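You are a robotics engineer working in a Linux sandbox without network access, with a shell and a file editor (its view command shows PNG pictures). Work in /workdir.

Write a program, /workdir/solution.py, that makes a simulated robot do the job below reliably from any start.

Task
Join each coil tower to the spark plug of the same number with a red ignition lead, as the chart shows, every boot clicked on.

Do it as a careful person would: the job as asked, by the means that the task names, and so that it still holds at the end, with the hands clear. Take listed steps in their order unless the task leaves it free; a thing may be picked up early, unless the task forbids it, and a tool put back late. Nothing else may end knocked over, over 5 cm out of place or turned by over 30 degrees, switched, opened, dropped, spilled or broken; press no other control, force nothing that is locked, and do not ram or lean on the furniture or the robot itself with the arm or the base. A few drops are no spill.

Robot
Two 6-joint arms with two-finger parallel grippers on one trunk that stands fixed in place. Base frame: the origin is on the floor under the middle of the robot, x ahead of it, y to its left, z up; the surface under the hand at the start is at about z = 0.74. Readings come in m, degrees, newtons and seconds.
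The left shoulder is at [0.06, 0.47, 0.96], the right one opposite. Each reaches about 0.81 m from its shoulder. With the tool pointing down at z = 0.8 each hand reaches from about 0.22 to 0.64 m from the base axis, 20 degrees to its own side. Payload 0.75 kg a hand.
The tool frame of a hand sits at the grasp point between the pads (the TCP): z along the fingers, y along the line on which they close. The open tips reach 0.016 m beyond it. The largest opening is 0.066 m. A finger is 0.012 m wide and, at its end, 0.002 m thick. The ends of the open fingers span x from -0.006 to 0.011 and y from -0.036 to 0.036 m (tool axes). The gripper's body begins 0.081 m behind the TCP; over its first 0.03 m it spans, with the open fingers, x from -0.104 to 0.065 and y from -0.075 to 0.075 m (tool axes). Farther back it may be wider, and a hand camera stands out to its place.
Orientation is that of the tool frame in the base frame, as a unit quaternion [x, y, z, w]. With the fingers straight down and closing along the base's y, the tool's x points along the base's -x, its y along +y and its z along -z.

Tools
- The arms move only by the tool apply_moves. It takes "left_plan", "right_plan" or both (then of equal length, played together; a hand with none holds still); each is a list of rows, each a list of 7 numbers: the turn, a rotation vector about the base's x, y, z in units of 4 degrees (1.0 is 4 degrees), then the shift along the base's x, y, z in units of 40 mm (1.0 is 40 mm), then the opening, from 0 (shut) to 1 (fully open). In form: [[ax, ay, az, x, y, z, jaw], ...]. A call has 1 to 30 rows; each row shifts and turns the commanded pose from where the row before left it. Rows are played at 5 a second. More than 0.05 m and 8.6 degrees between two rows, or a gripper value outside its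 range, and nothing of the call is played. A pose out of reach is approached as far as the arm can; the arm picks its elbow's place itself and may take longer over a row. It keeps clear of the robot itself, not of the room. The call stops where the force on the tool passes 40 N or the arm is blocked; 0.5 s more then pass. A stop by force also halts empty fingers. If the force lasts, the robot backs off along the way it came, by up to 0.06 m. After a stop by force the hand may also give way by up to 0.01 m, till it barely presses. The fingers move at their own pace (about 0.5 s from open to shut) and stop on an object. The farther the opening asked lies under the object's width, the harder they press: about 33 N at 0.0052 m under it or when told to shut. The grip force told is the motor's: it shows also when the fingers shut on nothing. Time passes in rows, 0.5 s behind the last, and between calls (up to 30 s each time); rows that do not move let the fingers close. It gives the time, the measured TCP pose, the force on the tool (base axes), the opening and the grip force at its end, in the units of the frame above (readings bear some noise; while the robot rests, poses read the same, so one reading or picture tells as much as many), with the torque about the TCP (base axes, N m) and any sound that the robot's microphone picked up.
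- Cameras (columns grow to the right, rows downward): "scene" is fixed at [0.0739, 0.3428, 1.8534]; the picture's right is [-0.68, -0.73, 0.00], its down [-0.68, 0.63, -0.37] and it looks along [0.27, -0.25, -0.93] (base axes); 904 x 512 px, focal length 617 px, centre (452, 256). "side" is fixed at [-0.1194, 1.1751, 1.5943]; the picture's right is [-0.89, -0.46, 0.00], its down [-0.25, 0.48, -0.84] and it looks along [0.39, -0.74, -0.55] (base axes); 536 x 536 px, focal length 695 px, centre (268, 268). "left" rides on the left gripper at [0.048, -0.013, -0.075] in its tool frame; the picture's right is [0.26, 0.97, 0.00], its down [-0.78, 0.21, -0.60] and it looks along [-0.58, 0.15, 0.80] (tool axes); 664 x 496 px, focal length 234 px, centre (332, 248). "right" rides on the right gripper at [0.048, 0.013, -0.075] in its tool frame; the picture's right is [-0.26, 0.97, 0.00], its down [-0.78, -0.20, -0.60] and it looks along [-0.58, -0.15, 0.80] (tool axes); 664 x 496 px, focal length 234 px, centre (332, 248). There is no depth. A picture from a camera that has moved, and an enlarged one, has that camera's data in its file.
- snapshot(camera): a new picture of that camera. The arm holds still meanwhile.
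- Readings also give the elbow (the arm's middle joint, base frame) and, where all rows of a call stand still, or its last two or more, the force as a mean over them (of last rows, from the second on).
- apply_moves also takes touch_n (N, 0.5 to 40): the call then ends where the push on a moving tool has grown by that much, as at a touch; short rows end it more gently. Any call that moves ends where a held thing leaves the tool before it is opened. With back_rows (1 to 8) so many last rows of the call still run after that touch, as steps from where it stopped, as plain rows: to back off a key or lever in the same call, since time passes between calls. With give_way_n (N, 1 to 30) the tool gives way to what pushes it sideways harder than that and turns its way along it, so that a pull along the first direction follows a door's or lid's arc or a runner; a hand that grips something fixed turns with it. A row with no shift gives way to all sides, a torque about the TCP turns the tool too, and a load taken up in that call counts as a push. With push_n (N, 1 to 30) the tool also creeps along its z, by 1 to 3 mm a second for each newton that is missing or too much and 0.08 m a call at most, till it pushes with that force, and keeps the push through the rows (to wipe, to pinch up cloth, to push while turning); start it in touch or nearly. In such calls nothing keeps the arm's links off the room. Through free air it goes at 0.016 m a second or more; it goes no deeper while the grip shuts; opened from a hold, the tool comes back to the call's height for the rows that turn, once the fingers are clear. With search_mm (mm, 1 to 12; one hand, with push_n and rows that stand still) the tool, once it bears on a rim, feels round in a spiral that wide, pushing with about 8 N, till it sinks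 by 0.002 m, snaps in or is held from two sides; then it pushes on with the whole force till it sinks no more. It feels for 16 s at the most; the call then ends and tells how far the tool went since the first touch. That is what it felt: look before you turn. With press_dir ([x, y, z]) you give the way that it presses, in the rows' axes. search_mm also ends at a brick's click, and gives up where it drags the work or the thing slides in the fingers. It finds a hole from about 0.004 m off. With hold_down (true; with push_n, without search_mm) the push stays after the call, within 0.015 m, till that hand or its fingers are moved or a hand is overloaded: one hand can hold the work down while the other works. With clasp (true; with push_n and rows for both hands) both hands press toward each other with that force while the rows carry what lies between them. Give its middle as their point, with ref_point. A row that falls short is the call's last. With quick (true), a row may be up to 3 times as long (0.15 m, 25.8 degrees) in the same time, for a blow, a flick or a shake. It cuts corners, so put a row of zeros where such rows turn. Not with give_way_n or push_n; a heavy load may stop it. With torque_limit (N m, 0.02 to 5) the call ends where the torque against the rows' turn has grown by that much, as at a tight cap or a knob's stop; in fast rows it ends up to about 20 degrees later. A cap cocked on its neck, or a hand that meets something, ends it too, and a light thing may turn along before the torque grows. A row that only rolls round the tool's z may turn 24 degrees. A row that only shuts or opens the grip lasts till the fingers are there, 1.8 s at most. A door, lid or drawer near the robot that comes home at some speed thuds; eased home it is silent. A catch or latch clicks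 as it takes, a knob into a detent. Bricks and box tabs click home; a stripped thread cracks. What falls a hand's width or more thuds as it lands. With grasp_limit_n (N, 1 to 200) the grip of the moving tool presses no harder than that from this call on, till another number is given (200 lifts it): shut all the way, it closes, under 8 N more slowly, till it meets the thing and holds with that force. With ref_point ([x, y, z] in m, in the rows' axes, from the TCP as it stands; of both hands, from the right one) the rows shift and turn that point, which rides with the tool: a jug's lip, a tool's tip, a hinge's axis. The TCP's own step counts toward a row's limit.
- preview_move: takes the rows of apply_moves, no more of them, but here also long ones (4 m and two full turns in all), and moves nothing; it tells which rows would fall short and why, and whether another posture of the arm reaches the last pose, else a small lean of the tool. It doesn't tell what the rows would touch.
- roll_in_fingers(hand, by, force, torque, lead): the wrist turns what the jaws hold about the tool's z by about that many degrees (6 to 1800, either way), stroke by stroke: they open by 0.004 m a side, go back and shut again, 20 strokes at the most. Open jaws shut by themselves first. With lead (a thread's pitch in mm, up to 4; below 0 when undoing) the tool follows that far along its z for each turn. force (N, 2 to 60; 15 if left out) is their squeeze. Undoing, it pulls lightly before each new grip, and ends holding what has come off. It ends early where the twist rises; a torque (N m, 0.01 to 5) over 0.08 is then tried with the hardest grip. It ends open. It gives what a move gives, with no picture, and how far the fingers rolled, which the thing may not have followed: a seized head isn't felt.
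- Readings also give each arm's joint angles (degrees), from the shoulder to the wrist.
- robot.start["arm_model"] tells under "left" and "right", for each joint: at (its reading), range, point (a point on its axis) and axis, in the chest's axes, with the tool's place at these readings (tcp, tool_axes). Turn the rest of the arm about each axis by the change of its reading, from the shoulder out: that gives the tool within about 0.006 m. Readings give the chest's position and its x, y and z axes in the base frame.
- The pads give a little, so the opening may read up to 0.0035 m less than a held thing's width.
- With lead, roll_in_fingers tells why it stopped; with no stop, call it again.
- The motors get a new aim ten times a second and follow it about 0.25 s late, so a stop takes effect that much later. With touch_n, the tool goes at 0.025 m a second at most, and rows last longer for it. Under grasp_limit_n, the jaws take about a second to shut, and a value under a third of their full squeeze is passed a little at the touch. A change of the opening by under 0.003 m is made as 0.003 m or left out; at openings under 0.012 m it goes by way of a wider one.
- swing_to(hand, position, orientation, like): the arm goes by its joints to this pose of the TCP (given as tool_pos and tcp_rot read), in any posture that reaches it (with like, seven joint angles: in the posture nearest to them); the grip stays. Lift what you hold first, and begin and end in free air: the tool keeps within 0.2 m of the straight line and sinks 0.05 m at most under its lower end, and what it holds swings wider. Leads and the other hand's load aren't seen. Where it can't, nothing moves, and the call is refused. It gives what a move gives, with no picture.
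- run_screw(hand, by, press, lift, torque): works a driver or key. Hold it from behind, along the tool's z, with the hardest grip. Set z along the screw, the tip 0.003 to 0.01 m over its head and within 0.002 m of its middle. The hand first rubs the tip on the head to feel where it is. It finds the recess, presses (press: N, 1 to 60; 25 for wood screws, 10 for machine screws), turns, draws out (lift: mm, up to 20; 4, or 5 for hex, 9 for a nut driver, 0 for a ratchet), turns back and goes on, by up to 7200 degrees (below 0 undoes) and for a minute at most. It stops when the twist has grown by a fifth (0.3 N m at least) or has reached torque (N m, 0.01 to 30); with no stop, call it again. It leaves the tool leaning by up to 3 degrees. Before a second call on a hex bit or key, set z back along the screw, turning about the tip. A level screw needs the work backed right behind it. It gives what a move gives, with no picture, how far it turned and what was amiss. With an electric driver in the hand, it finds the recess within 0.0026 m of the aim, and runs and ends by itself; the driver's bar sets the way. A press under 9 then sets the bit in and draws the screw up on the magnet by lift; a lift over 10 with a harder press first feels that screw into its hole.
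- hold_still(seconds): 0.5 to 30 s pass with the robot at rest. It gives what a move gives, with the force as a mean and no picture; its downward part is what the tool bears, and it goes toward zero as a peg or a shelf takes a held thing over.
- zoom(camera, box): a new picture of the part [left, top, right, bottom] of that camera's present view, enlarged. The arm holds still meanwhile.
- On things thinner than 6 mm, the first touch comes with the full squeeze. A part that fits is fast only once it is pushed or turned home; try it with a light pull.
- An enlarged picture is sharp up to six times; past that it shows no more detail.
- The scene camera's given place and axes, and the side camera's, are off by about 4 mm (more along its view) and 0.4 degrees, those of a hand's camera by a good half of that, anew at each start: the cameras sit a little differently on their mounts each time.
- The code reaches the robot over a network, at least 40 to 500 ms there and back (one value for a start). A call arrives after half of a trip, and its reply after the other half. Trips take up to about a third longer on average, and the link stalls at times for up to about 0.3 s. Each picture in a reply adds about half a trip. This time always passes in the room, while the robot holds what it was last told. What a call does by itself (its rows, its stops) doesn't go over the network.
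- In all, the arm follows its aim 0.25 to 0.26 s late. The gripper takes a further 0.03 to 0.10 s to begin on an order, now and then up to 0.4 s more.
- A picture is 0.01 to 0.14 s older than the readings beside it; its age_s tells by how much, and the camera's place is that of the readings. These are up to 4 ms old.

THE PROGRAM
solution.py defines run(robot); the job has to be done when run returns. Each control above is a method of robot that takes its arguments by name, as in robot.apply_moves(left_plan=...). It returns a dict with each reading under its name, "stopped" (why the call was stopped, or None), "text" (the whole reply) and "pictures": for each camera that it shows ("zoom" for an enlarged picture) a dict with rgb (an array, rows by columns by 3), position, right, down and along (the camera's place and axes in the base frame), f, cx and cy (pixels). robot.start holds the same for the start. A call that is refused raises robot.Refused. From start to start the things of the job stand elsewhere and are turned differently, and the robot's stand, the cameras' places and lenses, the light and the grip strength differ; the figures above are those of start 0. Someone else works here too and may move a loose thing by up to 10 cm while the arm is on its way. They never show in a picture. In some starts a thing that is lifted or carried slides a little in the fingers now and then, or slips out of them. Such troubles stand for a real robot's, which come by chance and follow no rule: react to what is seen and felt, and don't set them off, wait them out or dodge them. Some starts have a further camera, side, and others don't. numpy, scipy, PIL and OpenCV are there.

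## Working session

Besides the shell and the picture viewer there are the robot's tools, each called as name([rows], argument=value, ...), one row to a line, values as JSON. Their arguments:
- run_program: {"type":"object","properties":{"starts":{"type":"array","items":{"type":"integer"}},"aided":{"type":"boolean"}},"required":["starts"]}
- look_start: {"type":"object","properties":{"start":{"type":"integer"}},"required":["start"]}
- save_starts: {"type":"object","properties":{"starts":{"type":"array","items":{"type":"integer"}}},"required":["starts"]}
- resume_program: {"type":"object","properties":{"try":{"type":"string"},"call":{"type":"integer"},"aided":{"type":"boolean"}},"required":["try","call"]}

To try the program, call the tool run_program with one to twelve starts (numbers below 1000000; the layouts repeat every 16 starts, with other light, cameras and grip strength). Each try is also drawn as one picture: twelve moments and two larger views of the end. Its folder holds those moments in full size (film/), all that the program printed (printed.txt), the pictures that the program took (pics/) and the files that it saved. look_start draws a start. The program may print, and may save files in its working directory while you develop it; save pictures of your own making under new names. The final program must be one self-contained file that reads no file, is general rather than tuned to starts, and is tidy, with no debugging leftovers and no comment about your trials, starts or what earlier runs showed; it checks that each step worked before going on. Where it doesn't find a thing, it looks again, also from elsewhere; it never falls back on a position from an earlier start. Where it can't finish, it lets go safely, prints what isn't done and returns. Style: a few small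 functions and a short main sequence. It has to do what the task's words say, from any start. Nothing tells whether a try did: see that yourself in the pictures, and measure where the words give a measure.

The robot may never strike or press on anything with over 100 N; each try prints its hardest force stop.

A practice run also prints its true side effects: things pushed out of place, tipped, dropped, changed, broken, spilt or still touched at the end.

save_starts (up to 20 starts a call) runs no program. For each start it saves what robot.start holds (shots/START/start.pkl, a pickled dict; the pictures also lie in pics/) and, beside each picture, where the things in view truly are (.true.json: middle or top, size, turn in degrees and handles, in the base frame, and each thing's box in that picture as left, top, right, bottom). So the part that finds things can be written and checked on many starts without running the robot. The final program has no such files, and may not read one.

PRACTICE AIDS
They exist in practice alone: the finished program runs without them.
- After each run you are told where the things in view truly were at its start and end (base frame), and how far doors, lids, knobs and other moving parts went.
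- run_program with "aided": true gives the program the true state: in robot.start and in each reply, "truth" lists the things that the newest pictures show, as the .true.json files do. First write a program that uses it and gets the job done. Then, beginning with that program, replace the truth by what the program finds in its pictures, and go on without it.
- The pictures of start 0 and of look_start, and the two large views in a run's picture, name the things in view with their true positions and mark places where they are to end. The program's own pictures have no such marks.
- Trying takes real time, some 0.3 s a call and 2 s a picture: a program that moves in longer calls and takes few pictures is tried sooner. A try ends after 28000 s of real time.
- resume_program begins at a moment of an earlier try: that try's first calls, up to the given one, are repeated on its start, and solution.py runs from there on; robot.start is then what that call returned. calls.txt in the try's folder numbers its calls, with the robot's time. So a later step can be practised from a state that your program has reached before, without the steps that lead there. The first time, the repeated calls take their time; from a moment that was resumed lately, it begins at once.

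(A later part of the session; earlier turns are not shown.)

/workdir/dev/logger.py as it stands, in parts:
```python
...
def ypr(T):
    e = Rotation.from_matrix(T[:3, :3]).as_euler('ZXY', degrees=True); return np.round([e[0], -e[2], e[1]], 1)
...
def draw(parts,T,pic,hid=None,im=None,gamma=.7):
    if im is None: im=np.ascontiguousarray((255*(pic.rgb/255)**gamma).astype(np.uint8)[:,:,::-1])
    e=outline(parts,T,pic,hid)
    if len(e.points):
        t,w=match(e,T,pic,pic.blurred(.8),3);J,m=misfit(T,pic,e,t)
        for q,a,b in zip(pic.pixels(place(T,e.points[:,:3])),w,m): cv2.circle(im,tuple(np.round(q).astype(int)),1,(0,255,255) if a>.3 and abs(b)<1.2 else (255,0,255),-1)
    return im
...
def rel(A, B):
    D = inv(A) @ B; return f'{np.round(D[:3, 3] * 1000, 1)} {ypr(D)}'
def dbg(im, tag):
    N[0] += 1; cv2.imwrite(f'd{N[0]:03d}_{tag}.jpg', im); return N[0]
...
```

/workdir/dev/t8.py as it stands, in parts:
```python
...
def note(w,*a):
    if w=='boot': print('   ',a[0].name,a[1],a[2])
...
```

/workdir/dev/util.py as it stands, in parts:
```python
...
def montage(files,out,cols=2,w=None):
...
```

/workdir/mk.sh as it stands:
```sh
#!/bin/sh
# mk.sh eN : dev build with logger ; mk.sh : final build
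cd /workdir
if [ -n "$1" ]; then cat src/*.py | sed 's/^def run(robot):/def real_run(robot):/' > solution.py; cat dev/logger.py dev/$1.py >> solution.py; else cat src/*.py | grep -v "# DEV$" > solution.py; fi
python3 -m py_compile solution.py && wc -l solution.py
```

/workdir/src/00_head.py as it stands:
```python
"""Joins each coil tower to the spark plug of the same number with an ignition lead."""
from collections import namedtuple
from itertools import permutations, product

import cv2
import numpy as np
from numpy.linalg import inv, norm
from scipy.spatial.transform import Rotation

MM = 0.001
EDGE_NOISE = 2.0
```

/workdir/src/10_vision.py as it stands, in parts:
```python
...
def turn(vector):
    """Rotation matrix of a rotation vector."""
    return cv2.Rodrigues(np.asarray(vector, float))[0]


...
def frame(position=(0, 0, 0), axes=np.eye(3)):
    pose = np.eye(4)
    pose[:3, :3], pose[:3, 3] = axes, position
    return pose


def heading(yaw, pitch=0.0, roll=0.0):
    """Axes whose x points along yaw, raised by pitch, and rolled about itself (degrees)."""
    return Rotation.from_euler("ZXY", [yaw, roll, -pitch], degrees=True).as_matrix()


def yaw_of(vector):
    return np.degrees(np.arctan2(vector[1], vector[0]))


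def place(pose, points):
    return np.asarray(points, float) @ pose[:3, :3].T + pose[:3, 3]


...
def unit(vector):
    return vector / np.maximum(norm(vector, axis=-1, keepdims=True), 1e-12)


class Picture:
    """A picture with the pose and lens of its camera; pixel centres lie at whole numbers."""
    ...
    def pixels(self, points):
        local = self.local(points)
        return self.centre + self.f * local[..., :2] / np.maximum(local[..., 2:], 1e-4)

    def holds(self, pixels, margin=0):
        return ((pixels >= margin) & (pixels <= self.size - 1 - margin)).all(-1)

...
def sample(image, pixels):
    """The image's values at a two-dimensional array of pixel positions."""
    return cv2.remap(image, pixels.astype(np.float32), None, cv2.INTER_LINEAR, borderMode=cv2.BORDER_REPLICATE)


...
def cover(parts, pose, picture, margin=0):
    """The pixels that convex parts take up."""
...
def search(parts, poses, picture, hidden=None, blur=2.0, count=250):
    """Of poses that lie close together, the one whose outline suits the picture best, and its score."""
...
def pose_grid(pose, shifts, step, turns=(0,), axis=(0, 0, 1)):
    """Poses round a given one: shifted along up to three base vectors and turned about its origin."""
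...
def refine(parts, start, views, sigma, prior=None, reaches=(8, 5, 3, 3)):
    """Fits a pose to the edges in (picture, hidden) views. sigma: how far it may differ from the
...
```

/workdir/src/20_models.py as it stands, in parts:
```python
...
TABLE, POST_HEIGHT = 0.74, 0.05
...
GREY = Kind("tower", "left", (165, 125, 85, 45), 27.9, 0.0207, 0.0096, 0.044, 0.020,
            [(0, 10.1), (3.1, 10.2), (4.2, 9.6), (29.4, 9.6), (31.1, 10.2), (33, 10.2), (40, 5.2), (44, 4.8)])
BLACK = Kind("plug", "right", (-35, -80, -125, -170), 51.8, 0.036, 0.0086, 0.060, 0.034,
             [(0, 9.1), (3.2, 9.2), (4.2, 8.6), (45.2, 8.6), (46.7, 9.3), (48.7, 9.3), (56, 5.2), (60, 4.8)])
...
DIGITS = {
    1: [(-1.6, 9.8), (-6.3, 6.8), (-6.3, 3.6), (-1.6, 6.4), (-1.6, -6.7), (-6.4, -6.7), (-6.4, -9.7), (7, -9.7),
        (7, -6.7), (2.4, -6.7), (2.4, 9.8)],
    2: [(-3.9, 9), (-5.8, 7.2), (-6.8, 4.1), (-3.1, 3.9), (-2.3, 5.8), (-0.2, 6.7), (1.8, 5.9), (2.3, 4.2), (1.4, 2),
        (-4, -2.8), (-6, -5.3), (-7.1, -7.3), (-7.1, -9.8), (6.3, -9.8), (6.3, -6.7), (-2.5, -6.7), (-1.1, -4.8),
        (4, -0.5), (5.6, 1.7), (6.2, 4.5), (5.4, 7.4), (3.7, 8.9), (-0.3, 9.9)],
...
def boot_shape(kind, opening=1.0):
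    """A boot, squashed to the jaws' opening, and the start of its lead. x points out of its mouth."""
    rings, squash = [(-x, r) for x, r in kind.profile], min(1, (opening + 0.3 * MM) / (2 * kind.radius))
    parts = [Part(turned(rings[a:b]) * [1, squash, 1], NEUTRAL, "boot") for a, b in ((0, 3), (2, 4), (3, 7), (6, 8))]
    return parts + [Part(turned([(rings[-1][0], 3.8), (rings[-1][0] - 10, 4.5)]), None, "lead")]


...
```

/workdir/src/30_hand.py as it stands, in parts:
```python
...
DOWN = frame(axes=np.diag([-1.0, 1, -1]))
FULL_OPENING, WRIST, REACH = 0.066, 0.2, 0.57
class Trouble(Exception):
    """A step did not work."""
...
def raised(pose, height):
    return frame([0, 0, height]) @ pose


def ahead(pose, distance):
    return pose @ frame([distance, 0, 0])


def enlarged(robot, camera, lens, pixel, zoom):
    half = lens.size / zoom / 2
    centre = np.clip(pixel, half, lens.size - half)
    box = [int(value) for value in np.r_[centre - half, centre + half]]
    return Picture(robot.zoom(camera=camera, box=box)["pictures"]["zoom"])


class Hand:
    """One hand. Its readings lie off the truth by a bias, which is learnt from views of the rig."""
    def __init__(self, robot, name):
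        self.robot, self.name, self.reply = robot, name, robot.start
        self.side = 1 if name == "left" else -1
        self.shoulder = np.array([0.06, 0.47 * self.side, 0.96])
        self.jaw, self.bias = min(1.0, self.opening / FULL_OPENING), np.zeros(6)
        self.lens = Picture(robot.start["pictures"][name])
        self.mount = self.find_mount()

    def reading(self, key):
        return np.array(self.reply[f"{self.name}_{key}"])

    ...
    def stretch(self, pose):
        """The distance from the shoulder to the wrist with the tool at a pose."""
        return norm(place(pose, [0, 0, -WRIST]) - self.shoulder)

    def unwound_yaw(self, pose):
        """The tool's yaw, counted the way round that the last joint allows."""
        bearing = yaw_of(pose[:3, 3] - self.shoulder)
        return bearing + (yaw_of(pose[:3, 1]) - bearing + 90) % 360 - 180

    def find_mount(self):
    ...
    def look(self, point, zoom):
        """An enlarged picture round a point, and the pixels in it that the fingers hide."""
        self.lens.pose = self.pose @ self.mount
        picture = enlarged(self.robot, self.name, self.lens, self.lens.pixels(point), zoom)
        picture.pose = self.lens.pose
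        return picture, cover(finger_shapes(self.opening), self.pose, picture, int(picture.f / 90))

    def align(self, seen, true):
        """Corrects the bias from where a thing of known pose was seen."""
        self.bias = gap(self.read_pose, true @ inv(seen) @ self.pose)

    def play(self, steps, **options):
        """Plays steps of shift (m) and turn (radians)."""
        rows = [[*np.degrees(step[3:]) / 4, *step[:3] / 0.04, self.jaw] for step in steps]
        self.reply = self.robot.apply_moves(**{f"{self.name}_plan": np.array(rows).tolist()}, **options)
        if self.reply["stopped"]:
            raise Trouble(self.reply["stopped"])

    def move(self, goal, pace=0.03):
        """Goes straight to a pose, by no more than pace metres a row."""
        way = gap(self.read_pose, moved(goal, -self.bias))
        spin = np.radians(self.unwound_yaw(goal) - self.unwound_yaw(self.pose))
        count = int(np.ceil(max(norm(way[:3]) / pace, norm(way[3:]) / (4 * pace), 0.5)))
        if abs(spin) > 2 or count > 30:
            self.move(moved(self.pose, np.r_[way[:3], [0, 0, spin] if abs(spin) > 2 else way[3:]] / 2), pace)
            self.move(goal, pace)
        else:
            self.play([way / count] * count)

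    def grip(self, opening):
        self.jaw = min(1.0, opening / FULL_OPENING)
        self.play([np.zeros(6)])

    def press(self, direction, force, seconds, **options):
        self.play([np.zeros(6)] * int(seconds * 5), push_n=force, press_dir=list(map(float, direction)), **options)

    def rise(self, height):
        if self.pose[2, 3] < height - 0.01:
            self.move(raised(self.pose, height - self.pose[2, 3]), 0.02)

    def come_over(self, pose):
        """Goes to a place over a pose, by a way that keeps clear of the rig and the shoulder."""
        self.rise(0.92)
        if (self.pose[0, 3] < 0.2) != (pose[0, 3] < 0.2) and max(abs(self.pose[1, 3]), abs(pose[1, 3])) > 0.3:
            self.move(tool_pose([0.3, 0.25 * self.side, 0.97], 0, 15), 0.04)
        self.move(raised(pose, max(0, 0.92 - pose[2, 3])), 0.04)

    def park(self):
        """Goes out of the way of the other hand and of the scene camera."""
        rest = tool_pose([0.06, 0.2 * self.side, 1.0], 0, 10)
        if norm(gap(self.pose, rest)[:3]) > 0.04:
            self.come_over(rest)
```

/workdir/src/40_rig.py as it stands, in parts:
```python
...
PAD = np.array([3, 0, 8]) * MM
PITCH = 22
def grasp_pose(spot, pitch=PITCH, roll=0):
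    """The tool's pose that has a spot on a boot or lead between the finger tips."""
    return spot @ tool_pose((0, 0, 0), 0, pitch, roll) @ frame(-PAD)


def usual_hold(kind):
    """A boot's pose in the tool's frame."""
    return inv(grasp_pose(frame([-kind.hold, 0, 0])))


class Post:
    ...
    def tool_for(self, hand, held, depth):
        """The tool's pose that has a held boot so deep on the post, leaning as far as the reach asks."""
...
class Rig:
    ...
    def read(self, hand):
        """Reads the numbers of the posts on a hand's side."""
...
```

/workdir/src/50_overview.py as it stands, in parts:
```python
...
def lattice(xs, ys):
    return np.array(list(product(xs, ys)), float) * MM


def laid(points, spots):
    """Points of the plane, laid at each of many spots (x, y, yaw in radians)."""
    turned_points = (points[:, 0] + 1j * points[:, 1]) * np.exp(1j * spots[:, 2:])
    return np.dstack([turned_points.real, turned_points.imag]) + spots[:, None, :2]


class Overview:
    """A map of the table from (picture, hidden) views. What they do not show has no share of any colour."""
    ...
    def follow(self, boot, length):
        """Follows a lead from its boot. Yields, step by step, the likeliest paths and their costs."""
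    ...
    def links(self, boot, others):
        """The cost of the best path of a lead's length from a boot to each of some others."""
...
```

```bash
cd /workdir && python3 - <<'EOF'
s=open('/workdir/src/30_hand.py').read()
s=s.replace('''    def unwound_yaw(self, pose):
        """The tool's yaw, counted the way round that the last joint allows."""
        bearing = yaw_of(pose[:3, 3] - self.shoulder)
        return bearing + (yaw_of(pose[:3, 1]) - bearing + 90) % 360 - 180
''','''    def twist(self, pose):
        """The tool's yaw from the arm's own bearing: about what the last joint has to turn."""
        return (yaw_of(pose[:3, 1]) - yaw_of(pose[:3, 3] - self.shoulder) + 90) % 360 - 180

    def unwound_yaw(self, pose):
        return yaw_of(pose[:3, 3] - self.shoulder) + self.twist(pose)
''')
s=s.replace('''        if self.reply["stopped"]:
''','''        self.snapped |= "snap" in str(self.reply.get("heard"))
        if self.reply["stopped"]:
''')
s=s.replace('''self.robot, self.name, self.reply = robot, name, robot.start
''','''self.robot, self.name, self.reply, self.snapped = robot, name, robot.start, False
''')
s=s.replace('''    def rise(self, height):''','''    def touch_down(self, pose):
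        """Sinks to a pose, feeling for the table over the last stretch."""
        self.move(raised(pose, 0.022), 0.01)
        self.move(raised(pose, 0.008), 0.005)
        self.press([0, 0, -1], 2, 1.6)

    def rise(self, height):''')
open('/workdir/src/30_hand.py','w').write(s)
EOF
cat > src/60_plan.py <<'EOF'


# ---------------------------------------------------------------- planning

def filled(*spans):
    return np.array(list(product(*[np.linspace(low, high, 2 + int((high - low) / 12)) for low, high in spans]))) * MM


GRIPPER = np.concatenate([filled((-22, 22), (-75, 75), (-100, -68)), filled((-104, -55), (-23, 23), (-150, -98)),
                          filled((35, 65), (-25, 25), (-95, -70)), filled((-22, 25), (-44, 44), (-68, -45)),
                          filled((-12, 14), (-33, 33), (-45, -15)), filled((-2, 8), (-22, 22), (-15, 14))])
RIG_BOXES = [[(24, 110), (-205, 205), (-60, -41)], [(84, 500), (-205, 205), (-60, 72)], [(52, 84), (-195, -10), (-60, 46)],
             [(28, 84), (20, 190), (-60, 51)], [(-2, 52), (-176, 171), (-60, 6)]]
STAND = np.array([0.18, 0, 0.835])

# held is the boot's pose in the tool's frame; back is how far behind the boot's end its lead is taken.
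Grasp = namedtuple("Grasp", "hand boot tool held back seats")


def hover_pose(tool):
    return frame([0, 0, 0.04] + 0.015 * unit(tool[:3, 0] * [1, 1, 0])) @ tool


def fits(hand, rig, tool, margin=0.01):
    """Whether a hand can take a pose and keep clear of the rig, its boots and the robot's stand."""
    if not (0.22 < hand.stretch(tool) < REACH + 0.01 - margin and abs(hand.twist(tool)) < 150):
        return False
    boxes = np.array(RIG_BOXES + [[(-35, 30), (post.y - 10, post.y + 10), (-60, 10)] for post in rig.posts if post.booted]) * MM
    points = place(tool, GRIPPER)
    local = place(inv(rig.pose), points)
    apart = np.maximum(boxes[:, None, :, 0] - local, local - boxes[:, None, :, 1]).clip(0)
    return min(norm(apart, axis=-1).min(), (points - STAND)[:, ::2].max(1).min()) > margin


def flat(pose):
    return np.r_[pose[:2, 3], np.radians(yaw_of(pose[:3, 0]))]


def grasp_options(view, boot):
    """Yields (cost, spot, back) for places on a boot and on its lead where the fingers might close."""
    spot = ahead(boot.pose, -boot.kind.hold)
    beside = view.at(view.layers, laid(lattice((-8, 0, 8), (-21, -17, -14, 14, 17, 21)), flat(spot)[None]))
    across = view.at(view.layers, laid(lattice(range(-30, 0, 4), [0]), flat(boot.pose)[None]))
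    yield 4 * (1 - beside[..., GREEN_SHARE].mean()) + 8 * across[..., RED_SHARE].mean(), spot, 0
    *_, (paths, _) = view.follow(boot, 0.26)
    for index in range(6, 36, 3):
        (x, y, _), way = paths[0, index], paths[0, index - 2, :2] - paths[0, index + 2, :2]
        spot = frame([x, y, TABLE + 0.009], heading(yaw_of(way)))
        beside = view.at(view.layers, laid(lattice((-8, 0, 8), (-24, -19, -14, -9, 9, 14, 19, 24)), flat(spot)[None]))
        doubt = view.at(view.toll, paths[:1, :index + 3, :2]).mean()
        yield 1.2 + 4 * index * STEP + 8 * (1 - beside[..., GREEN_SHARE].mean()) + 4 * doubt, spot, index * STEP


def choose_grasp(hands, rig, view, boot, chance):
    """The best grasp on a boot or its lead: one that can seat it, else one to lay it elsewhere; or None."""
    options = []
    for (cost, spot, back), hand, flip, pitch, roll in product(
            grasp_options(view, boot), hands.values(), (0, 180), (PITCH, 30, 14, 0, -15), (0, -10, 10, -22, 22)):
        seats = hand.name == boot.kind.hand and not back and not flip and pitch > 0 and abs(roll) <= 10
        tool = grasp_pose(spot @ frame(axes=heading(flip)), pitch, roll)
        level = inv(grasp_pose(frame(axes=heading(flip)), pitch))
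        held = ahead(level, back + boot.kind.length if back else boot.kind.hold)
        cost += (not seats) + flip / 400 + abs(pitch - (0 if flip else PITCH)) / 100 + abs(roll) / 80 + chance()
        options.append((cost, Grasp(hand, boot, tool, held, back, seats)))
    for cost, grasp in sorted(options, key=lambda option: option[0]):
        if fits(grasp.hand, rig, grasp.tool) and fits(grasp.hand, rig, hover_pose(grasp.tool), 0.005):
            note("grasp", cost, grasp)  # DEV
            return grasp
    return None


def choose_place(hands, rig, view, grasp, anchor, chance):
    """The tool's pose for laying a boot where it lies free and its own hand can take it up.
    anchor is the post that holds the lead's other end, if any."""
    kind, giver, old = grasp.boot.kind, grasp.hand, grasp.boot.pose[:2, 3]
    taker = giver if grasp.back else hands[kind.hand]
    points = np.array(list(product(np.arange(0.27, 0.5, 0.015), np.arange(-0.45, 0.46, 0.015))))
    if grasp.back:
        way = unit(old - points)
        spots = np.c_[points + way * (grasp.back + kind.length), np.arctan2(way[:, 1], way[:, 0])]
        costs = 10 * (grasp.back + kind.length + 0.06 - norm(old - points, axis=1)).clip(0)
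    else:
        spots = np.c_[np.repeat(points + [kind.hold, 0], 7, 0), np.tile(np.radians(np.arange(-45, 46, 15)), len(points))]
        points, costs = np.repeat(points, 7, 0), 0.2 * np.abs(spots[:, 2])
    for width, weight in ((24, 5), (40, 1.5)):
        ground = laid(lattice(np.linspace(-kind.length / MM - 5, 10, 12), np.linspace(-width, width, 13)), spots)
        costs += weight * (1 - view.at(view.layers, ground)[..., GREEN_SHARE].mean(1))
    costs += norm(spots[:, :2] - old, axis=1) * 0.5 + 20 * (0.08 - view.at(view.table, spots[:, None, :2])[:, 0]).clip(0)
    if anchor:
        costs += 30 * (norm(points - anchor.pose[:2, 3], axis=1) - 0.7 * (LEAD_LENGTH - grasp.back)).clip(0)
    fallback = None
    for x, y, yaw in spots[np.argsort(costs + [0.3 * chance() for _ in costs])]:
        boot = frame([x, y, TABLE + kind.radius], heading(np.degrees(yaw)))
        tools = (boot @ frame(axes=heading(0, 0, lean)) @ inv(grasp.held) for lean in (0, -12, 12, -24, 24))
        tool = next((tool for tool in tools if fits(giver, rig, tool, 0.015)), None)
        if tool is not None and fits(taker, rig, boot @ inv(usual_hold(kind)), 0.025):
            return tool
        fallback = tool if fallback is None else fallback
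    if fallback is None:
        raise Trouble("there is no room to lay the boot down")
    return fallback
EOF
cat > src/70_steps.py <<'EOF'


# ---------------------------------------------------------------- handling a boot

CARRY_HEIGHT, CLEAR_DEPTH = 0.835, -0.1
WIDE, LOOSE = 0.036, 0.032


def find_boot(hand, boot):
    """A lying boot's exact pose, seen from the hand over it."""
    shape = boot_shape(boot.kind)
    picture, hidden = hand.look(place(boot.pose, [-boot.kind.length / 2, 0, 0]), 2.2)
    ray = unit(boot.pose[:3, 3] - picture.pose[:3, 3])
    poses = np.concatenate([pose_grid(frame(ray * depth) @ boot.pose, 0.022 * np.eye(3)[:2], 2 * MM, range(-12, 13, 4))
                            for depth in (-0.012, 0, 0.012)])
    pose, score = search(shape, poses, picture, hidden, picture.f / 100, 120)
    fit = refine(shape, pose, [(picture, hidden)], [0.01] * 4 + [5, 6], None, (12, 8, 5, 3))
    note("fit", "lying", shape, boot.pose, score, fit, picture, hidden)  # DEV
    if fit.share < 0.55:
        raise Trouble("the boot is not where it was seen")
    return fit.pose


def find_held(hand, kind, held):
    """A held boot's exact pose in the tool's frame."""
    shape, guess, pad = boot_shape(kind, hand.opening), hand.pose @ held, place(hand.pose, PAD)
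    picture, hidden = hand.look(place(guess, [-kind.length / 2, 0, 0]), 2.5)
    tilted = [frame(pad, turn(guess[:3, 1] * np.radians(angle))) @ frame(-pad) @ guess for angle in range(-15, 16, 3)]
    poses = np.concatenate([pose_grid(pose, [guess[:3, 0] * 0.012, guess[:3, 2] * 0.005], MM) for pose in tilted])
    pose, score = search(shape, poses, picture, hidden, picture.f / 130, 150)
    fit = refine(shape, pose, [(picture, hidden)], [4 * MM, MM, 3 * MM, 0.01, 4, 1.5])
    note("fit", "held", shape, guess, score, fit, picture, hidden)  # DEV
    if fit.share < 0.5:
        raise Trouble("the boot does not lie right in the fingers")
    return inv(hand.pose) @ fit.pose


def pick(rig, grasp):
    hand, boot, tool = grasp.hand, grasp.boot, grasp.tool
    hand.bias = min((post for post in rig.posts if post.kind.hand == hand.name),
                    key=lambda post: norm(post.pose[:3, 3] - tool[:3, 3])).bias
    hand.jaw = WIDE / FULL_OPENING
    hand.come_over(hover_pose(tool))
    hand.move(hover_pose(tool), 0.02)
    if not grasp.back:
        tool = find_boot(hand, boot) @ inv(boot.pose) @ tool
    hand.touch_down(tool)
    note("pose", "down", hand, tool)  # DEV
    hand.grip(0)
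    hand.rise(CARRY_HEIGHT)
    note("pose", "lifted", hand, tool)  # DEV
    thinnest, thickest = (0.002, 0.009) if grasp.back else (0.008, 2 * boot.kind.radius + 0.002)
    if not thinnest < hand.opening < thickest:
        raise Trouble("the grasp failed")


def draw_back(hand, rig):
    """Brings the hand straight back from among the posts or from beside the rig."""
    depth = place(inv(rig.pose), hand.pose[:3, 3])[0]
    if depth > CLEAR_DEPTH + 0.02:
        hand.move(frame(rig.pose[:3, 0] * (CLEAR_DEPTH - depth)) @ hand.pose, 0.015)


def carry(hand, rig, goal):
    draw_back(hand, rig)
    hand.move(raised(goal, CARRY_HEIGHT - goal[2, 3]), 0.02)


def release(hand):
    hand.grip(LOOSE)
    hand.move(hand.pose @ frame([0, 0, -0.045]), 0.01)


def lay_down(hand, rig, tool):
    carry(hand, rig, tool)
    hand.touch_down(tool)
    release(hand)


def aim(hand, rig, post, held):
    """Brings a boot close before its post and corrects the hand's bias from the view past it."""
    hand.move(frame([0, -0.008 * hand.side, 0]) @ post.tool_for(hand, held, -0.025), 0.008)
    picture, hidden = hand.look(place(post.pose, [0, 0, 0.005]), 2.5)
    hidden |= cover(boot_shape(post.kind), hand.pose @ held, picture, 6)
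    fit = refine(rig.shape(), rig.pose, [(picture, hidden)], [3 * MM] * 3 + [0.3] * 3)
    note("aim", rig, post, fit, picture, hidden)  # DEV
    if fit.share > 0.35:
        hand.align(fit.pose, rig.pose)


def push_home(hand, post, held):
    """Threads a boot on and presses it ever harder. Tells whether it clicked."""
    hand.snapped = False
    for depth in (-0.012, -0.006, 0, 0.005):
        hand.move(post.tool_for(hand, held, depth), 0.004)
        note("push", depth, hand, post, held)  # DEV
    for force in (6, 10, 14, 18, 22, 26, 29):
        hand.press(post.pose[:3, 0], force, 1.6, give_way_n=2)
        note("push", force, hand, post, held)  # DEV
        depth, *aside = (inv(post.pose) @ hand.pose @ held)[:3, 3]
        if hand.snapped or depth > post.kind.seat + 0.008 or norm(aside) > 0.008 or (force > 10 and depth < 0.006):
            break
    hand.press(post.pose[:3, 0], 1, 2, give_way_n=1)
    note("push", 1, hand, post, held)  # DEV
    return hand.snapped


def seat(hand, rig, post, held):
    carry(hand, rig, post.tool_for(hand, held, -0.075))
    for _ in range(3):
        hand.bias = post.bias
        hand.move(post.tool_for(hand, held, -0.075), 0.01)
        held = find_held(hand, post.kind, held)
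        aim(hand, rig, post, held)
        if push_home(hand, post, held):
            post.booted = True
            return release(hand)
    raise Trouble(f"the boot does not click onto {post}")


def let_go(hand, rig):
    """After a mishap: lays down what the hand still holds, clear of the rig."""
    if hand.jaw == 0 and hand.opening > 0.002:
        hand.rise(TABLE + POST_HEIGHT)
        draw_back(hand, rig)
        hand.touch_down(raised(hand.pose, TABLE + 0.022 - hand.pose[2, 3]))
    if hand.jaw == 0:
        release(hand)
EOF
cat > src/90_main.py <<'EOF'


# ---------------------------------------------------------------- the job

STRAY_COST = 10


def survey(robot, rig, camera):
    lens = Picture(robot.start["pictures"][camera])
    return Overview([(enlarged(robot, camera, lens, lens.size * middle, 2), False)
                     for middle in product((0.25, 0.75), repeat=2)], rig)


def partner(view, post):
    """The loose boot on the lead that hangs from a post, or None."""
    own, other = ([boot for boot in view.boots if (boot.kind is post.kind) == same][:4] for same in (True, False))
    if not other:
        return None
    ends = [Boot(post.kind, ahead(post.pose, post.kind.seat))] + own
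    costs = np.array([view.links(end, other) for end in ends])
    rest = np.minimum(costs[1:], 2 * STRAY_COST) - 2 * STRAY_COST
    totals = []
    for index in range(len(other)):
        others = np.delete(rest, index, 1)
        totals.append(costs[0, index] + others[linear_sum_assignment(others)].sum())
    note("partner", view, ends, other, costs, totals)  # DEV
    best = int(np.argmin(totals))
    return other[best] if costs[0, best] < 2 * STRAY_COST else None


def next_grasp(hands, rig, view, anchor, chance):
    """A grasp on the loose end of the lead at the anchor; without one, on the lead that lies most in the way."""
    if anchor:
        boots = [boot for boot in [partner(view, anchor)] if boot]
    else:
        boots = sorted(view.boots, key=lambda boot: abs(boot.pose[1, 3] - rig.pose[1, 3]) + 0.05 * chance()
                       + (boot.pose[1, 3] * hands[boot.kind.hand].side < 0))
    return next(filter(None, (choose_grasp(hands, rig, view, boot, chance) for boot in boots)), None)


def advance(robot, hands, rig, pair, chance):
    """Takes one boot a step nearer to its post."""
    anchor = next((post for post in pair.values() if post.booted), None)
    for camera in ("scene", "side"):
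        if camera in robot.start["pictures"]:
            view = survey(robot, rig, camera)
            note("view", view, robot)  # DEV
            grasp = next_grasp(hands, rig, view, anchor, chance)
            if grasp:
                break
    else:
        raise Trouble("no boot is to be had")
    if grasp.seats:
        pick(rig, grasp)
        seat(grasp.hand, rig, pair[grasp.boot.kind.name], grasp.held)
    else:
        spot = choose_place(hands, rig, view, grasp, anchor, chance)
        pick(rig, grasp)
        lay_down(grasp.hand, rig, spot)


def open_pair(hands, rig):
    """The tower and plug to be joined next: a pair that is begun, else the one hardest to reach."""
    pairs = [{post.kind.name: post for post in rig.posts if post.number == number} for number in DIGITS]
    pairs = [pair for pair in pairs if not all(post.booted for post in pair.values())]
    return max(pairs, default=None, key=lambda pair: max(
        post.booted + norm(post.pose[:3, 3] - hands[post.kind.hand].shoulder) for post in pair.values()))


def withdraw(hands, rig):
    for hand in hands.values():
        for _ in range(3):
            try:
                let_go(hand, rig)
                hand.park()
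                break
            except Trouble as trouble:
                print(f"{hand.name} hand: {trouble}")


def run(robot):
    hands = {name: Hand(robot, name) for name in ("left", "right")}
    for hand in hands.values():
        hand.park()
    rig = Rig(robot)
    for hand in hands.values():
        rig.read(hand)
    random, idle = np.random.default_rng(0), 0
    while (pair := open_pair(hands, rig)) and idle < 8:
        done = sum(post.booted for post in rig.posts)
        try:
            advance(robot, hands, rig, pair, lambda: random.normal(0, 0.15 * max(0, idle - 1)))
        except Trouble as trouble:
            print(trouble)
        withdraw(hands, rig)
        idle = idle + 1 if sum(post.booted for post in rig.posts) <= done else 0
    missing = [str(post) for post in rig.posts if not post.booted]
    print("Not done: no boot on " + ", ".join(missing) if missing else "All four leads are clicked on.")
EOF
sed -i 's/^from scipy.spatial.transform import Rotation/from scipy.optimize import linear_sum_assignment\nfrom scipy.spatial.transform import Rotation/' src/00_head.py
cat > dev/full.py <<'EOF'
def paint(o):
    L = o.layers; grid = np.mgrid[:520, :1040].transpose(1, 2, 0) * CELL + CORNER; im = np.zeros((520, 1040, 3), np.uint8)
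    for p, h in o.views[::-1]:
        px = p.pixels(np.dstack([grid, np.full(grid.shape[:2], LEAD_LEVEL)])); m = p.holds(px, -1); im[m] = sample(p.rgb, px)[m][:, ::-1]
    c = lambda p: tuple(int(v) for v in np.round((np.asarray(p)[:2] - CORNER) / CELL)[::-1])
    for b in o.boots: cv2.arrowedLine(im, c(place(b.pose, [-b.kind.length, 0, 0])), c(b.pose[:3, 3]), (255, 255, 0) if b.kind is GREY else (0, 255, 255), 1)
    return im, c
def crop(im): return np.ascontiguousarray(im[::-1, ::-1][130:500, 120:-120])
S = {'boots': []}
def note2(what, *a):
    if what == 'boot': S['boots'].append(f'{a[0].name[0]}{a[2].max():.2f}')
    if what == 'view':
        view, robot = a; im, c = paint(view)
        print('\nVIEW', dbg(crop(im), 'view'), 'call', len(robot.log), 't', robot.log[-1][2].get('time_s'), ' '.join(S['boots'])); S['boots'] = []
    if what == 'partner':
        view, ends, other, costs, totals = a; im, c = paint(view)
        for i, e in enumerate(ends):
            j = np.argmin(totals) if i == 0 else costs[i].argmin()
            cv2.polylines(im, [np.array([c(q) for q in view.dev[id(e), j]])], False, (255, 255, 255) if i == 0 else (255, 0, 0), 1)
            if i == 0: n = (len(view.dev[id(e), j]) - 1) * STEP
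        print('partner', dbg(crop(im), 'partner'), np.round(costs[0], 1), 'totals', np.round(np.array(totals) - min(totals), 1), 'len', round(n, 3))
    if what == 'grasp':
        cost, g = a; print('grasp', g.hand.name, g.boot.kind.name, 'cost', round(cost, 2), 'seats', g.seats, 'back', round(g.back, 3), np.round(g.boot.pose[:2, 3], 3), ypr(g.tool @ DOWN), 'stretch', round(g.hand.stretch(g.tool), 3))
    if what == 'fit':
        tag, shape, guess, score, fit, pic, hid = a
        print(tag, dbg(draw(shape, fit.pose, pic, hid), tag), round(score, 2), round(fit.share, 2), rel(guess, fit.pose))
    if what == 'pose':
        tag, h, goal = a; print(tag, len(h.robot.log), rel(goal @ DOWN, h.pose @ DOWN) if tag == 'down' else '', 'z', round(h.pose[2, 3], 4), 'w', h.opening, h.reading('force'))
    if what == 'aim':
        rig, post, fit, pic, hid = a; P = frame([0, post.y * MM, 0])
        print('aim', dbg(draw(rig.shape(), fit.pose, pic, hid), 'aim'), post, round(fit.share, 2), rel(rig.pose @ P, fit.pose @ P))
    if what == 'push':
        f, h, post, held = a; B = inv(post.pose) @ h.pose @ held
        print('  push', len(h.robot.log), f, np.round(B[:3, 3] * 1000, 1), ypr(B), h.reading('force'), h.opening, h.reply.get('heard') or '')
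def experiment(robot): real_run(robot)
EOF
./mk.sh full
```

```text
1062 solution.py
```

run_program(starts=[21], aided=true)

```text
start 21: the program crashed; ended at 97 s after 63 calls; force stops 0; side effects: none; picture: runs/014_start21/film.png
truly, at the start (base frame, m): red ignition lead middle [0.413, 0.435, 0.744]; grey coil boot middle [0.564, 0.432, 0.75], turned -103.0 degrees; black plug boot middle [0.542, 0.371, 0.749], turned -103.0 degrees; red ignition lead middle [0.366, 0.206, 0.744]; grey coil boot middle [0.477, 0.309, 0.75], turned -59.0 degrees; black plug boot middle [0.503, 0.25, 0.749], turned -59.0 degrees; red ignition lead middle [0.416, -0.349, 0.744]; grey coil boot middle [0.56, -0.304, 0.75], turned -84.0 degrees; black plug boot middle [0.559, -0.368, 0.749], turned -84.0 degrees; red ignition lead middle [0.374, -0.503, 0.744]; grey coil boot middle [0.502, -0.423, 0.75], turned -69.0 degrees; black plug boot middle [0.517, -0.485, 0.749], turned -69.0 degrees
truly, at the end (base frame, m): red ignition lead middle [0.413, 0.435, 0.744]; grey coil boot middle [0.564, 0.432, 0.75], turned -103.0 degrees; black plug boot middle [0.542, 0.371, 0.749], turned -103.0 degrees; red ignition lead middle [0.366, 0.206, 0.744]; grey coil boot middle [0.477, 0.309, 0.75], turned -59.0 degrees; black plug boot middle [0.503, 0.25, 0.749], turned -59.0 degrees; red ignition lead middle [0.32, -0.087, 0.755]; grey coil boot middle [0.334, -0.227, 0.751], turned 178.0 degrees; black plug boot middle [0.46, -0.11, 0.79], turned -89.0 degrees; red ignition lead middle [0.374, -0.503, 0.744]; grey coil boot middle [0.502, -0.423, 0.75], turned -69.0 degrees; black plug boot middle [0.517, -0.485, 0.749], turned -69.0 degrees
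 
  push 48 0.005 [5.5 0.3 0.8] [-0.2 -0.1  0.2] [-4.4 -5.1  1. ] 0.0168 
  push 49 6 [14.4  0.8 -0.6] [-0.1 -0.7 -0.2] [-7.8 -5.4  2.9] 0.0168 
  push 50 10 [20.3  1.1 -1.1] [ 0.2 -1.3 -0.5] [-13.3  -8.5   5.5] 0.0168 
  push 51 14 [21.2  1.1 -1.3] [ 1.2 -1.9 -0.7] [-16.8  -7.2   4.6] 0.0168 
  push 52 18 [21.9  1.3 -2.3] [ 1.8 -2.7 -0.9] [-22.4  -9.4   3.9] 0.0168 
  push 53 22 [28.9  1.5 -2.4] [ 2.4 -3.2 -0.9] [-25.  -10.7   2.4] 0.0168 snap
  push 54 1 [29.6  1.  -1.7] [ 1.9 -2.4 -0.1] [-7.1  3.7 -3.7] 0.0168 

VIEW 13 call 62 t None t1.00 t1.00 t1.00 p1.00 t1.00 p0.99 p0.90
partner 14 [ 5.  66.2 93.9 48. ] totals [  0.   79.4 106.8  61.3] len 0.486
grasp right tower cost 1.0 seats False back 0 [ 0.334 -0.247] [-90.  22.   0.] stretch 0.42
Traceback (most recent call last):
  File "solution.py", line 1016, in run
    try: experiment(robot)
         ~~~~~~~~~~^^^^^^^
  File "solution.py", line 1062, in experiment
    def experiment(robot): real_run(robot)
                           ~~~~~~~~^^^^^^^
  File "solution.py", line 980, in real_run
    advance(robot, hands, rig, pair, lambda: random.normal(0, 0.15 * max(0, idle - 1)))
    ~~~~~~~^^^^^^^^^^^^^^^^^^^^^^^^^^^^^^^^^^^^^^^^^^^^^^^^^^^^^^^^^^^^^^^^^^^^^^^^^^^^
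  File "solution.py", line 946, in advance
    pick(rig, grasp)
    ~~~~^^^^^^^^^^^^
  File "solution.py", line 803, in pick
    hand.come_over(hover_pose(tool))
    ~~~~~~~~~~~~~~^^^^^^^^^^^^^^^^^^
  File "solution.py", line 438, in come_over
    self.move(raised(pose, max(0, 0.92 - pose[2, 3])), 0.04)
    ~~~~~~~~~^^^^^^^^^^^^^^^^^^^^^^^^^^^^^^^^^^^^^^^^^^^^^^^
  File "solution.py", line 414, in move
    self.play([way / count] * count)
    ~~~~~~~~~^^^^^^^^^^^^^^^^^^^^^^^
  File "solution.py", line 400, in play
    self.reply = self.robot.apply_moves(**{f"{self.name}_plan": np.array(rows).tolist()}, **options)
                 ~~~~~~~~~~~~~~~~~~~~~~^^^^^^^^^^^^^^^^^^^^^^^^^^^^^^^^^^^^^^^^^^^^^^^^^^^^^^^^^^^^^
  File "solution.py", line 996, in call
    r = getattr(s.r, name)(**kw)
Refused: row 1 steps farther than a row can; nothing moved
```

```bash
cd /workdir && cat runs/014_start21/printed.txt | cut -c1-200; cat > dev/mon.py <<'EOF'
import sys,glob; sys.path.insert(0,'/workdir/dev'); import util
run=glob.glob(f'/workdir/runs/{sys.argv[1]}*')[0]; pat=sys.argv[2].split(','); cols=int(sys.argv[3]); w=int(sys.argv[4])
fs=sorted({f for p in pat for f in glob.glob(f'{run}/d*{p}*.jpg')})
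if len(sys.argv)>5: fs=fs[int(sys.argv[5]):int(sys.argv[6])]
util.montage(fs,'/workdir/pics/m.png',cols,w)
EOF
python3 dev/mon.py 014 lying,held,aim,view,partner 3 600
```

```text
sight 1 165 0.8 [-1.9 -5.8  1.2] [-4.9  0.6  3.1] [0.15 0.25 0.21 1.  ] [0. 0. 0.] [0. 0. 0.] [-0.6 22.3 -0.1]
sight 2 125 0.72 [ 0.2  0.5 -0.3] [ 0.1 -0.1  0.1] [1.   0.5  0.41 0.23] [ 2.   1.9 -0.5] [-3.1  0.8  4.9] [ 0.5 21.9 -0.1]
sight 3 85 0.72 [ 0.3  0.3 -0.3] [ 0.   0.  -0.1] [0.42 0.8  0.99 0.32] [ 1.8  1.4 -0.3] [-3.2  0.7  4.8] [-0.4 22.   0. ]
sight 4 45 0.69 [-0.2 -0.2  0.1] [ 0.2 -0.   0. ] [0.48 0.99 0.71 0.29] [1.5 1.2 0. ] [-3.1  0.7  4.8] [-0.4 21.9  0.3]
sight 5 -170 0.74 [1.4 2.6 2.4] [ 4.8  1.  -3.4] [0.27 0.18 0.26 0.93] [0. 0. 0.] [0. 0. 0.] [ 0.4 22.8  0.6]
sight 6 -125 0.66 [ 0.6  0.  -0.2] [ 0.   0.1 -0.1] [0.42 0.66 0.95 0.23] [-0.7  2.  -0.8] [ 3.3  1.1 -4.8] [-1.  21.5 -0.2]
sight 7 -80 0.74 [-0.2 -0.9  0.6] [-0.2  0.4  0. ] [0.48 0.95 0.67 0.17] [-1.2  2.1 -0.5] [ 3.4  1.2 -4.9] [-0.4 21.8 -0.2]
sight 8 -35 0.77 [-0.1  0.3  0.2] [-0.1  0.2  0.1] [0.92 0.36 0.31 0.13] [-0.9  2.7 -0.6] [ 3.4  1.7 -4.7] [ 0.  21.8 -0.2]

VIEW 9 call 29 t None t1.00 t1.00 t1.00 p1.00 t1.00 p0.99 p0.93 p0.90
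grasp right plug cost 0.0 seats True back 0 [ 0.59  -0.361] [ 7.5 22.   0. ] stretch 0.433
lying 10 0.91 0.86 [-3.4  1.5 -2.4] [-1.6 -0.8 -0. ]
down 36 [1.4 0.1 0.8] [ 0.2 -0.1 -0.1] z 0.7565 w 0.0359 [-7.1 -1.5  6. ]
lifted 38  z 0.8197 w 0.0115 [-0.1 -0.9 -4.2]
held 11 0.87 0.8 [ 0. -0.  1.] [ 0.3  3.1 -0. ]
aim 12 plug 2 0.71 [ 1.1  0.3 -0.6] [ 0.  -0.1  0.2]
  push 45 -0.012 [-11.4   0.9  -0.5] [ 0.3 -0.2 -0.2] [-4.  -3.2  1. ] 0.0147 
  push 46 -0.006 [-7.9 -0.7 -0.8] [ 0.1 -0.1  0.1] [-4.1 -4.9  0.1] 0.0168 
  push 47 0 [ 0.6  1.1 -0.1] [-0.2  0.   0.2] [-3.6 -4.4  0.9] 0.0168 
  push 48 0.005 [5.5 0.3 0.8] [-0.2 -0.1  0.2] [-4.4 -5.1  1. ] 0.0168 
  push 49 6 [14.4  0.8 -0.6] [-0.1 -0.7 -0.2] [-7.8 -5.4  2.9] 0.0168 
  push 50 10 [20.3  1.1 -1.1] [ 0.2 -1.3 -0.5] [-13.3  -8.5   5.5] 0.0168 
  push 51 14 [21.2  1.1 -1.3] [ 1.2 -1.9 -0.7] [-16.8  -7.2   4.6] 0.0168 
  push 52 18 [21.9  1.3 -2.3] [ 1.8 -2.7 -0.9] [-22.4  -9.4   3.9] 0.0168 
  push 53 22 [28.9  1.5 -2.4] [ 2.4 -3.2 -0.9] [-25.  -10.7   2.4] 0.0168 snap
  push 54 1 [29.6  1.  -1.7] [ 1.9 -2.4 -0.1] [-7.1  3.7 -3.7] 0.0168 

VIEW 13 call 62 t None t1.00 t1.00 t1.00 p1.00 t1.00 p0.99 p0.90
partner 14 [ 5.  66.2 93.9 48. ] totals [  0.   79.4 106.8  61.3] len 0.486
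grasp right tower cost 1.0 seats False back 0 [ 0.334 -0.247] [-90.  22.   0.] stretch 0.42
Traceback (most recent call last):
  File "solution.py", line 1016, in run
    try: experiment(robot)
         ~~~~~~~~~~^^^^^^^
  File "solution.py", line 1062, in experiment
    def experiment(robot): real_run(robot)
                           ~~~~~~~~^^^^^^^
  File "solution.py", line 980, in real_run
    advance(robot, hands, rig, pair, lambda: random.normal(0, 0.15 * max(0, idle - 1)))
    ~~~~~~~^^^^^^^^^^^^^^^^^^^^^^^^^^^^^^^^^^^^^^^^^^^^^^^^^^^^^^^^^^^^^^^^^^^^^^^^^^^^
  File "solution.py", line 946, in advance
    pick(rig, grasp)
    ~~~~^^^^^^^^^^^^
  File "solution.py", line 803, in pick
    hand.come_over(hover_pose(tool))
    ~~~~~~~~~~~~~~^^^^^^^^^^^^^^^^^^
  File "solution.py", line 438, in come_over
    self.move(raised(pose, max(0, 0.92 - pose[2, 3])), 0.04)
    ~~~~~~~~~^^^^^^^^^^^^^^^^^^^^^^^^^^^^^^^^^^^^^^^^^^^^^^^
  File "solution.py", line 414, in move
    self.play([way / count] * count)
    ~~~~~~~~~^^^^^^^^^^^^^^^^^^^^^^^
  File "solution.py", line 400, in play
    self.reply = self.robot.apply_moves(**{f"{self.name}_plan": np.array(rows).tolist()}, **options)
                 ~~~~~~~~~~~~~~~~~~~~~~^^^^^^^^^^^^^^^^^^^^^^^^^^^^^^^^^^^^^^^^^^^^^^^^^^^^^^^^^^^^^
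  File "solution.py", line 996, in call
    r = getattr(s.r, name)(**kw)
Refused: row 1 steps farther than a row can; nothing moved
```

View /workdir/pics/m.png

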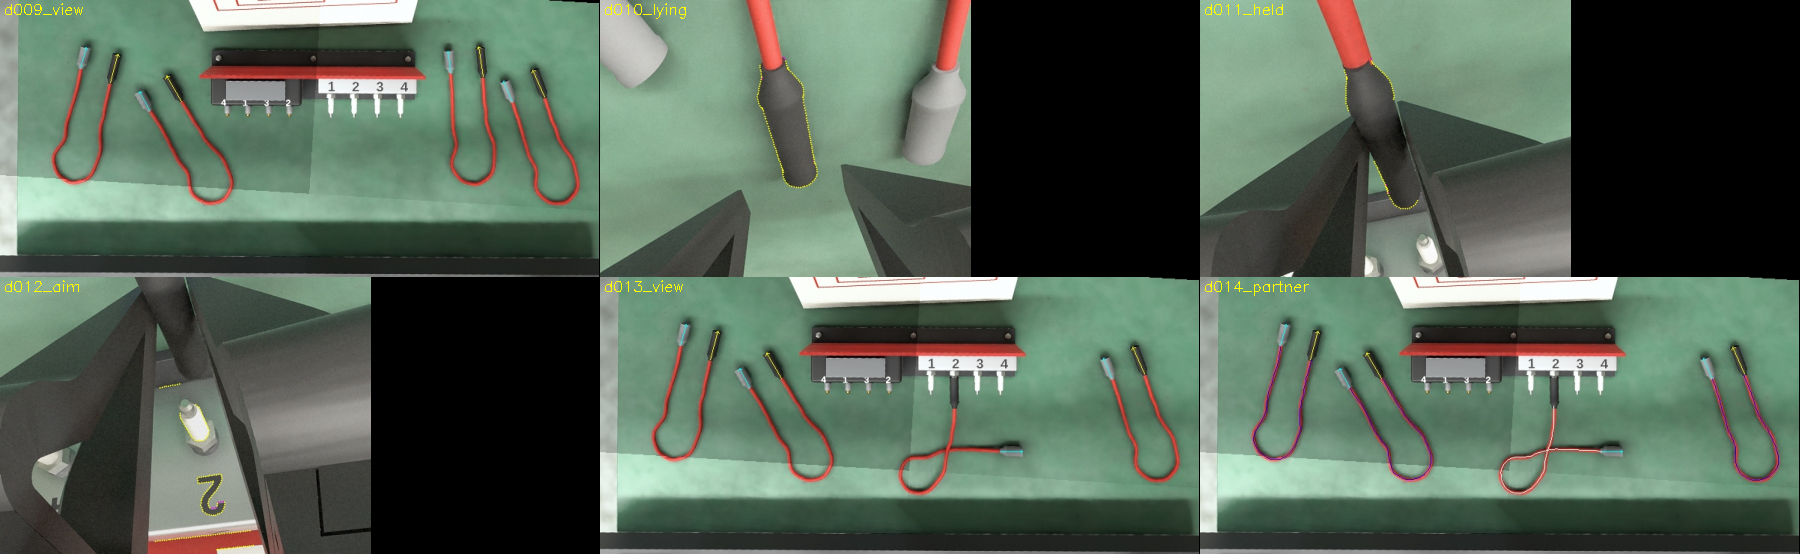

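```bash
cd /workdir && sed -i 's|norm(way\[3:\]) / (4 \* pace), 0.5)|norm(way[3:]) / min(4 * pace, 0.14), 0.5)|' src/30_hand.py && sed -i 's|51.8, 0.036, 0.0086|51.8, 0.030, 0.0086|' src/20_models.py && cat >> dev/full.py <<'EOF'
def experiment(robot):
    import sys, io
    out, sys.stdout = sys.stdout, io.StringIO()
    try: real_run(robot)
    finally:
        text, sys.stdout = sys.stdout.getvalue(), out
        open('trace.txt', 'w').write(text)
        keep = [l[:110] for l in text.split('\n') if l and not l.lstrip().startswith(('sight', 'VIEW', 'grasp ', 'lying', 'down', 'lifted', 'held', 'aim', 'push', 'partner'))]
        print('views', text.count('VIEW'), 'snaps', text.count('snap'), '|', ' | '.join(keep[-12:]))
EOF
./mk.sh full
```

```text
1071 solution.py
```

run_program(starts=[21], aided=true)

```text
start 21: the program ran to its end; ended at 239 s after 160 calls; force stops 0; side effects: none; picture: runs/015_start21/film.png
truly, at the start (base frame, m): red ignition lead middle [0.413, 0.435, 0.744]; grey coil boot middle [0.564, 0.432, 0.75], turned -103.0 degrees; black plug boot middle [0.542, 0.371, 0.749], turned -103.0 degrees; red ignition lead middle [0.366, 0.206, 0.744]; grey coil boot middle [0.477, 0.309, 0.75], turned -59.0 degrees; black plug boot middle [0.503, 0.25, 0.749], turned -59.0 degrees; red ignition lead middle [0.416, -0.349, 0.744]; grey coil boot middle [0.56, -0.304, 0.75], turned -84.0 degrees; black plug boot middle [0.559, -0.368, 0.749], turned -84.0 degrees; red ignition lead middle [0.374, -0.503, 0.744]; grey coil boot middle [0.502, -0.423, 0.75], turned -69.0 degrees; black plug boot middle [0.517, -0.485, 0.749], turned -69.0 degrees
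truly, at the end (base frame, m): red ignition lead middle [0.413, 0.435, 0.744]; grey coil boot middle [0.564, 0.432, 0.75], turned -103.0 degrees; black plug boot middle [0.542, 0.371, 0.749], turned -103.0 degrees; red ignition lead middle [0.366, 0.206, 0.744]; grey coil boot middle [0.477, 0.309, 0.75], turned -59.0 degrees; black plug boot middle [0.503, 0.25, 0.749], turned -59.0 degrees; red ignition lead middle [0.307, -0.107, 0.763]; grey coil boot middle [0.419, -0.1, 0.803], turned -71.0 degrees; black plug boot middle [0.46, -0.109, 0.79], turned -92.0 degrees; red ignition lead middle [0.374, -0.503, 0.744]; grey coil boot middle [0.502, -0.423, 0.75], turned -69.0 degrees; black plug boot middle [0.517, -0.485, 0.749], turned -69.0 degrees
views 14 snaps 1 | no boot is to be had | no boot is to be had | no boot is to be had | no boot is to be had | no boot is to be had | Not done: no boot on tower 4, tower 1, tower 3, tower 2, plug 1, plug 3, plug 4
```

```bash
cd /workdir && tail -n +28 runs/015_start21/trace.txt | cut -c1-200 | head -50; python3 dev/mon.py 015 lying,view 3 600 2 8
```

```text
VIEW 13 call 62 t None t1.00 t1.00 p1.00 t1.00 t1.00 p0.99 p0.90
partner 14 [65.4 93.   4.5 47.4] totals [ 79.  106.2   0.   60.9] len 0.474
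grasp right tower cost 1.0 seats False back 0 [ 0.334 -0.244] [-90.  22.   0.] stretch 0.422
lying 15 0.78 0.88 [2.1 0.7 3.1] [-3.1 -1.5  0. ]
down 68 [ 0.8 -0.5  0. ] [-0.2  0.  -0.4] z 0.762 w 0.0359 [-0.6 -1.2  2.4]
lifted 70  z 0.8249 w 0.0186 [-0.8  0.1 -3.2]

VIEW 16 call 82 t None t1.00 t1.00 t1.00 p1.00 t1.00 p0.99 p0.90
partner 17 [ 5.3 69.8 97.5 49.2] totals [  0.   82.7 110.   61.9] len 0.474
grasp right tower cost 1.0 seats False back 0 [ 0.437 -0.179] [-22.5  22.    0. ] stretch 0.437
lying 18 0.82 0.88 [ 1.7 -0.5  3. ] [-0.6 -0.5 -0. ]
down 88 [-1.  -0.4 -2.2] [ 0.  -0.3  0.1] z 0.7589 w 0.0359 [-3.8 -2.9  4.1]
lifted 90  z 0.8206 w 0.0191 [-0.4 -0.9 -3.2]

VIEW 19 call 103 t None t1.00 t1.00 t1.00 p1.00 t1.00 p0.99 p0.90
partner 20 [ 5.2 69.4 97.  50.4] totals [  0.   82.1 109.8  63.2] len 0.468
grasp right tower cost 1.3 seats False back 0 [ 0.432 -0.173] [-22.5  22.   22. ] stretch 0.371
lying 21 0.8 0.88 [0.8 2.8 1.9] [2.6 0.1 0. ]
down 109 [ 1.3 -0.4  4.8] [ 0.3 -0.3 -0.1] z 0.7638 w 0.0357 [-3.6 -2.3  2.9]
lifted 111  z 0.8232 w 0.0196 [-0.6  0.5 -4.2]

VIEW 22 call 124 t None t1.00 t1.00 p1.00 t1.00 p0.99 p0.90
partner 23 [72.1 98.  59.7] totals [12.3 38.1  0. ] len 0.486

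VIEW 24 call 128 t None t1.00 p1.00 p0.97 t0.87 p0.85 t0.62 t0.47
partner 25 [62.6 67.1 92.5 91.7] totals [ 0.   4.1 11.8 11.1] len 0.474
no boot is to be had

VIEW 26 call 132 t None t1.00 t1.00 p1.00 t1.00 p0.99 p0.90
partner 27 [72.  98.  59.7] totals [12.3 38.2  0. ] len 0.486

VIEW 28 call 136 t None t1.00 p1.00 p0.96 t0.87 p0.84 t0.62 t0.47
partner 29 [62.7 67.1 92.6 91.8] totals [ 0.   4.2 11.8 11.3] len 0.468
no boot is to be had

VIEW 30 call 140 t None t1.00 t1.00 p1.00 t1.00 p0.99 p0.90
partner 31 [72.1 98.1 59.7] totals [12.4 38.5  0. ] len 0.486

VIEW 32 call 144 t None t1.00 p1.00 p0.97 t0.86 p0.84 t0.62 t0.47
partner 33 [62.6 67.1 92.6 91.8] totals [ 0.   4.2 11.9 11.5] len 0.474
no boot is to be had

VIEW 34 call 148 t None t1.00 t1.00 p1.00 t1.00 p0.99 p0.90
partner 35 [72.2 98.1 59.8] totals [12.4 38.5  0. ] len 0.486

VIEW 36 call 152 t None t1.00 p1.00 p0.96 t0.87 p0.84 t0.62 t0.47
partner 37 [62.6 67.  92.5 91.7] totals [ 0.   4.1 11.8 11.4] len 0.474
no boot is to be had

VIEW 38 call 156 t None t1.00 t1.00 p1.00 t1.00 p0.99 p0.90
```

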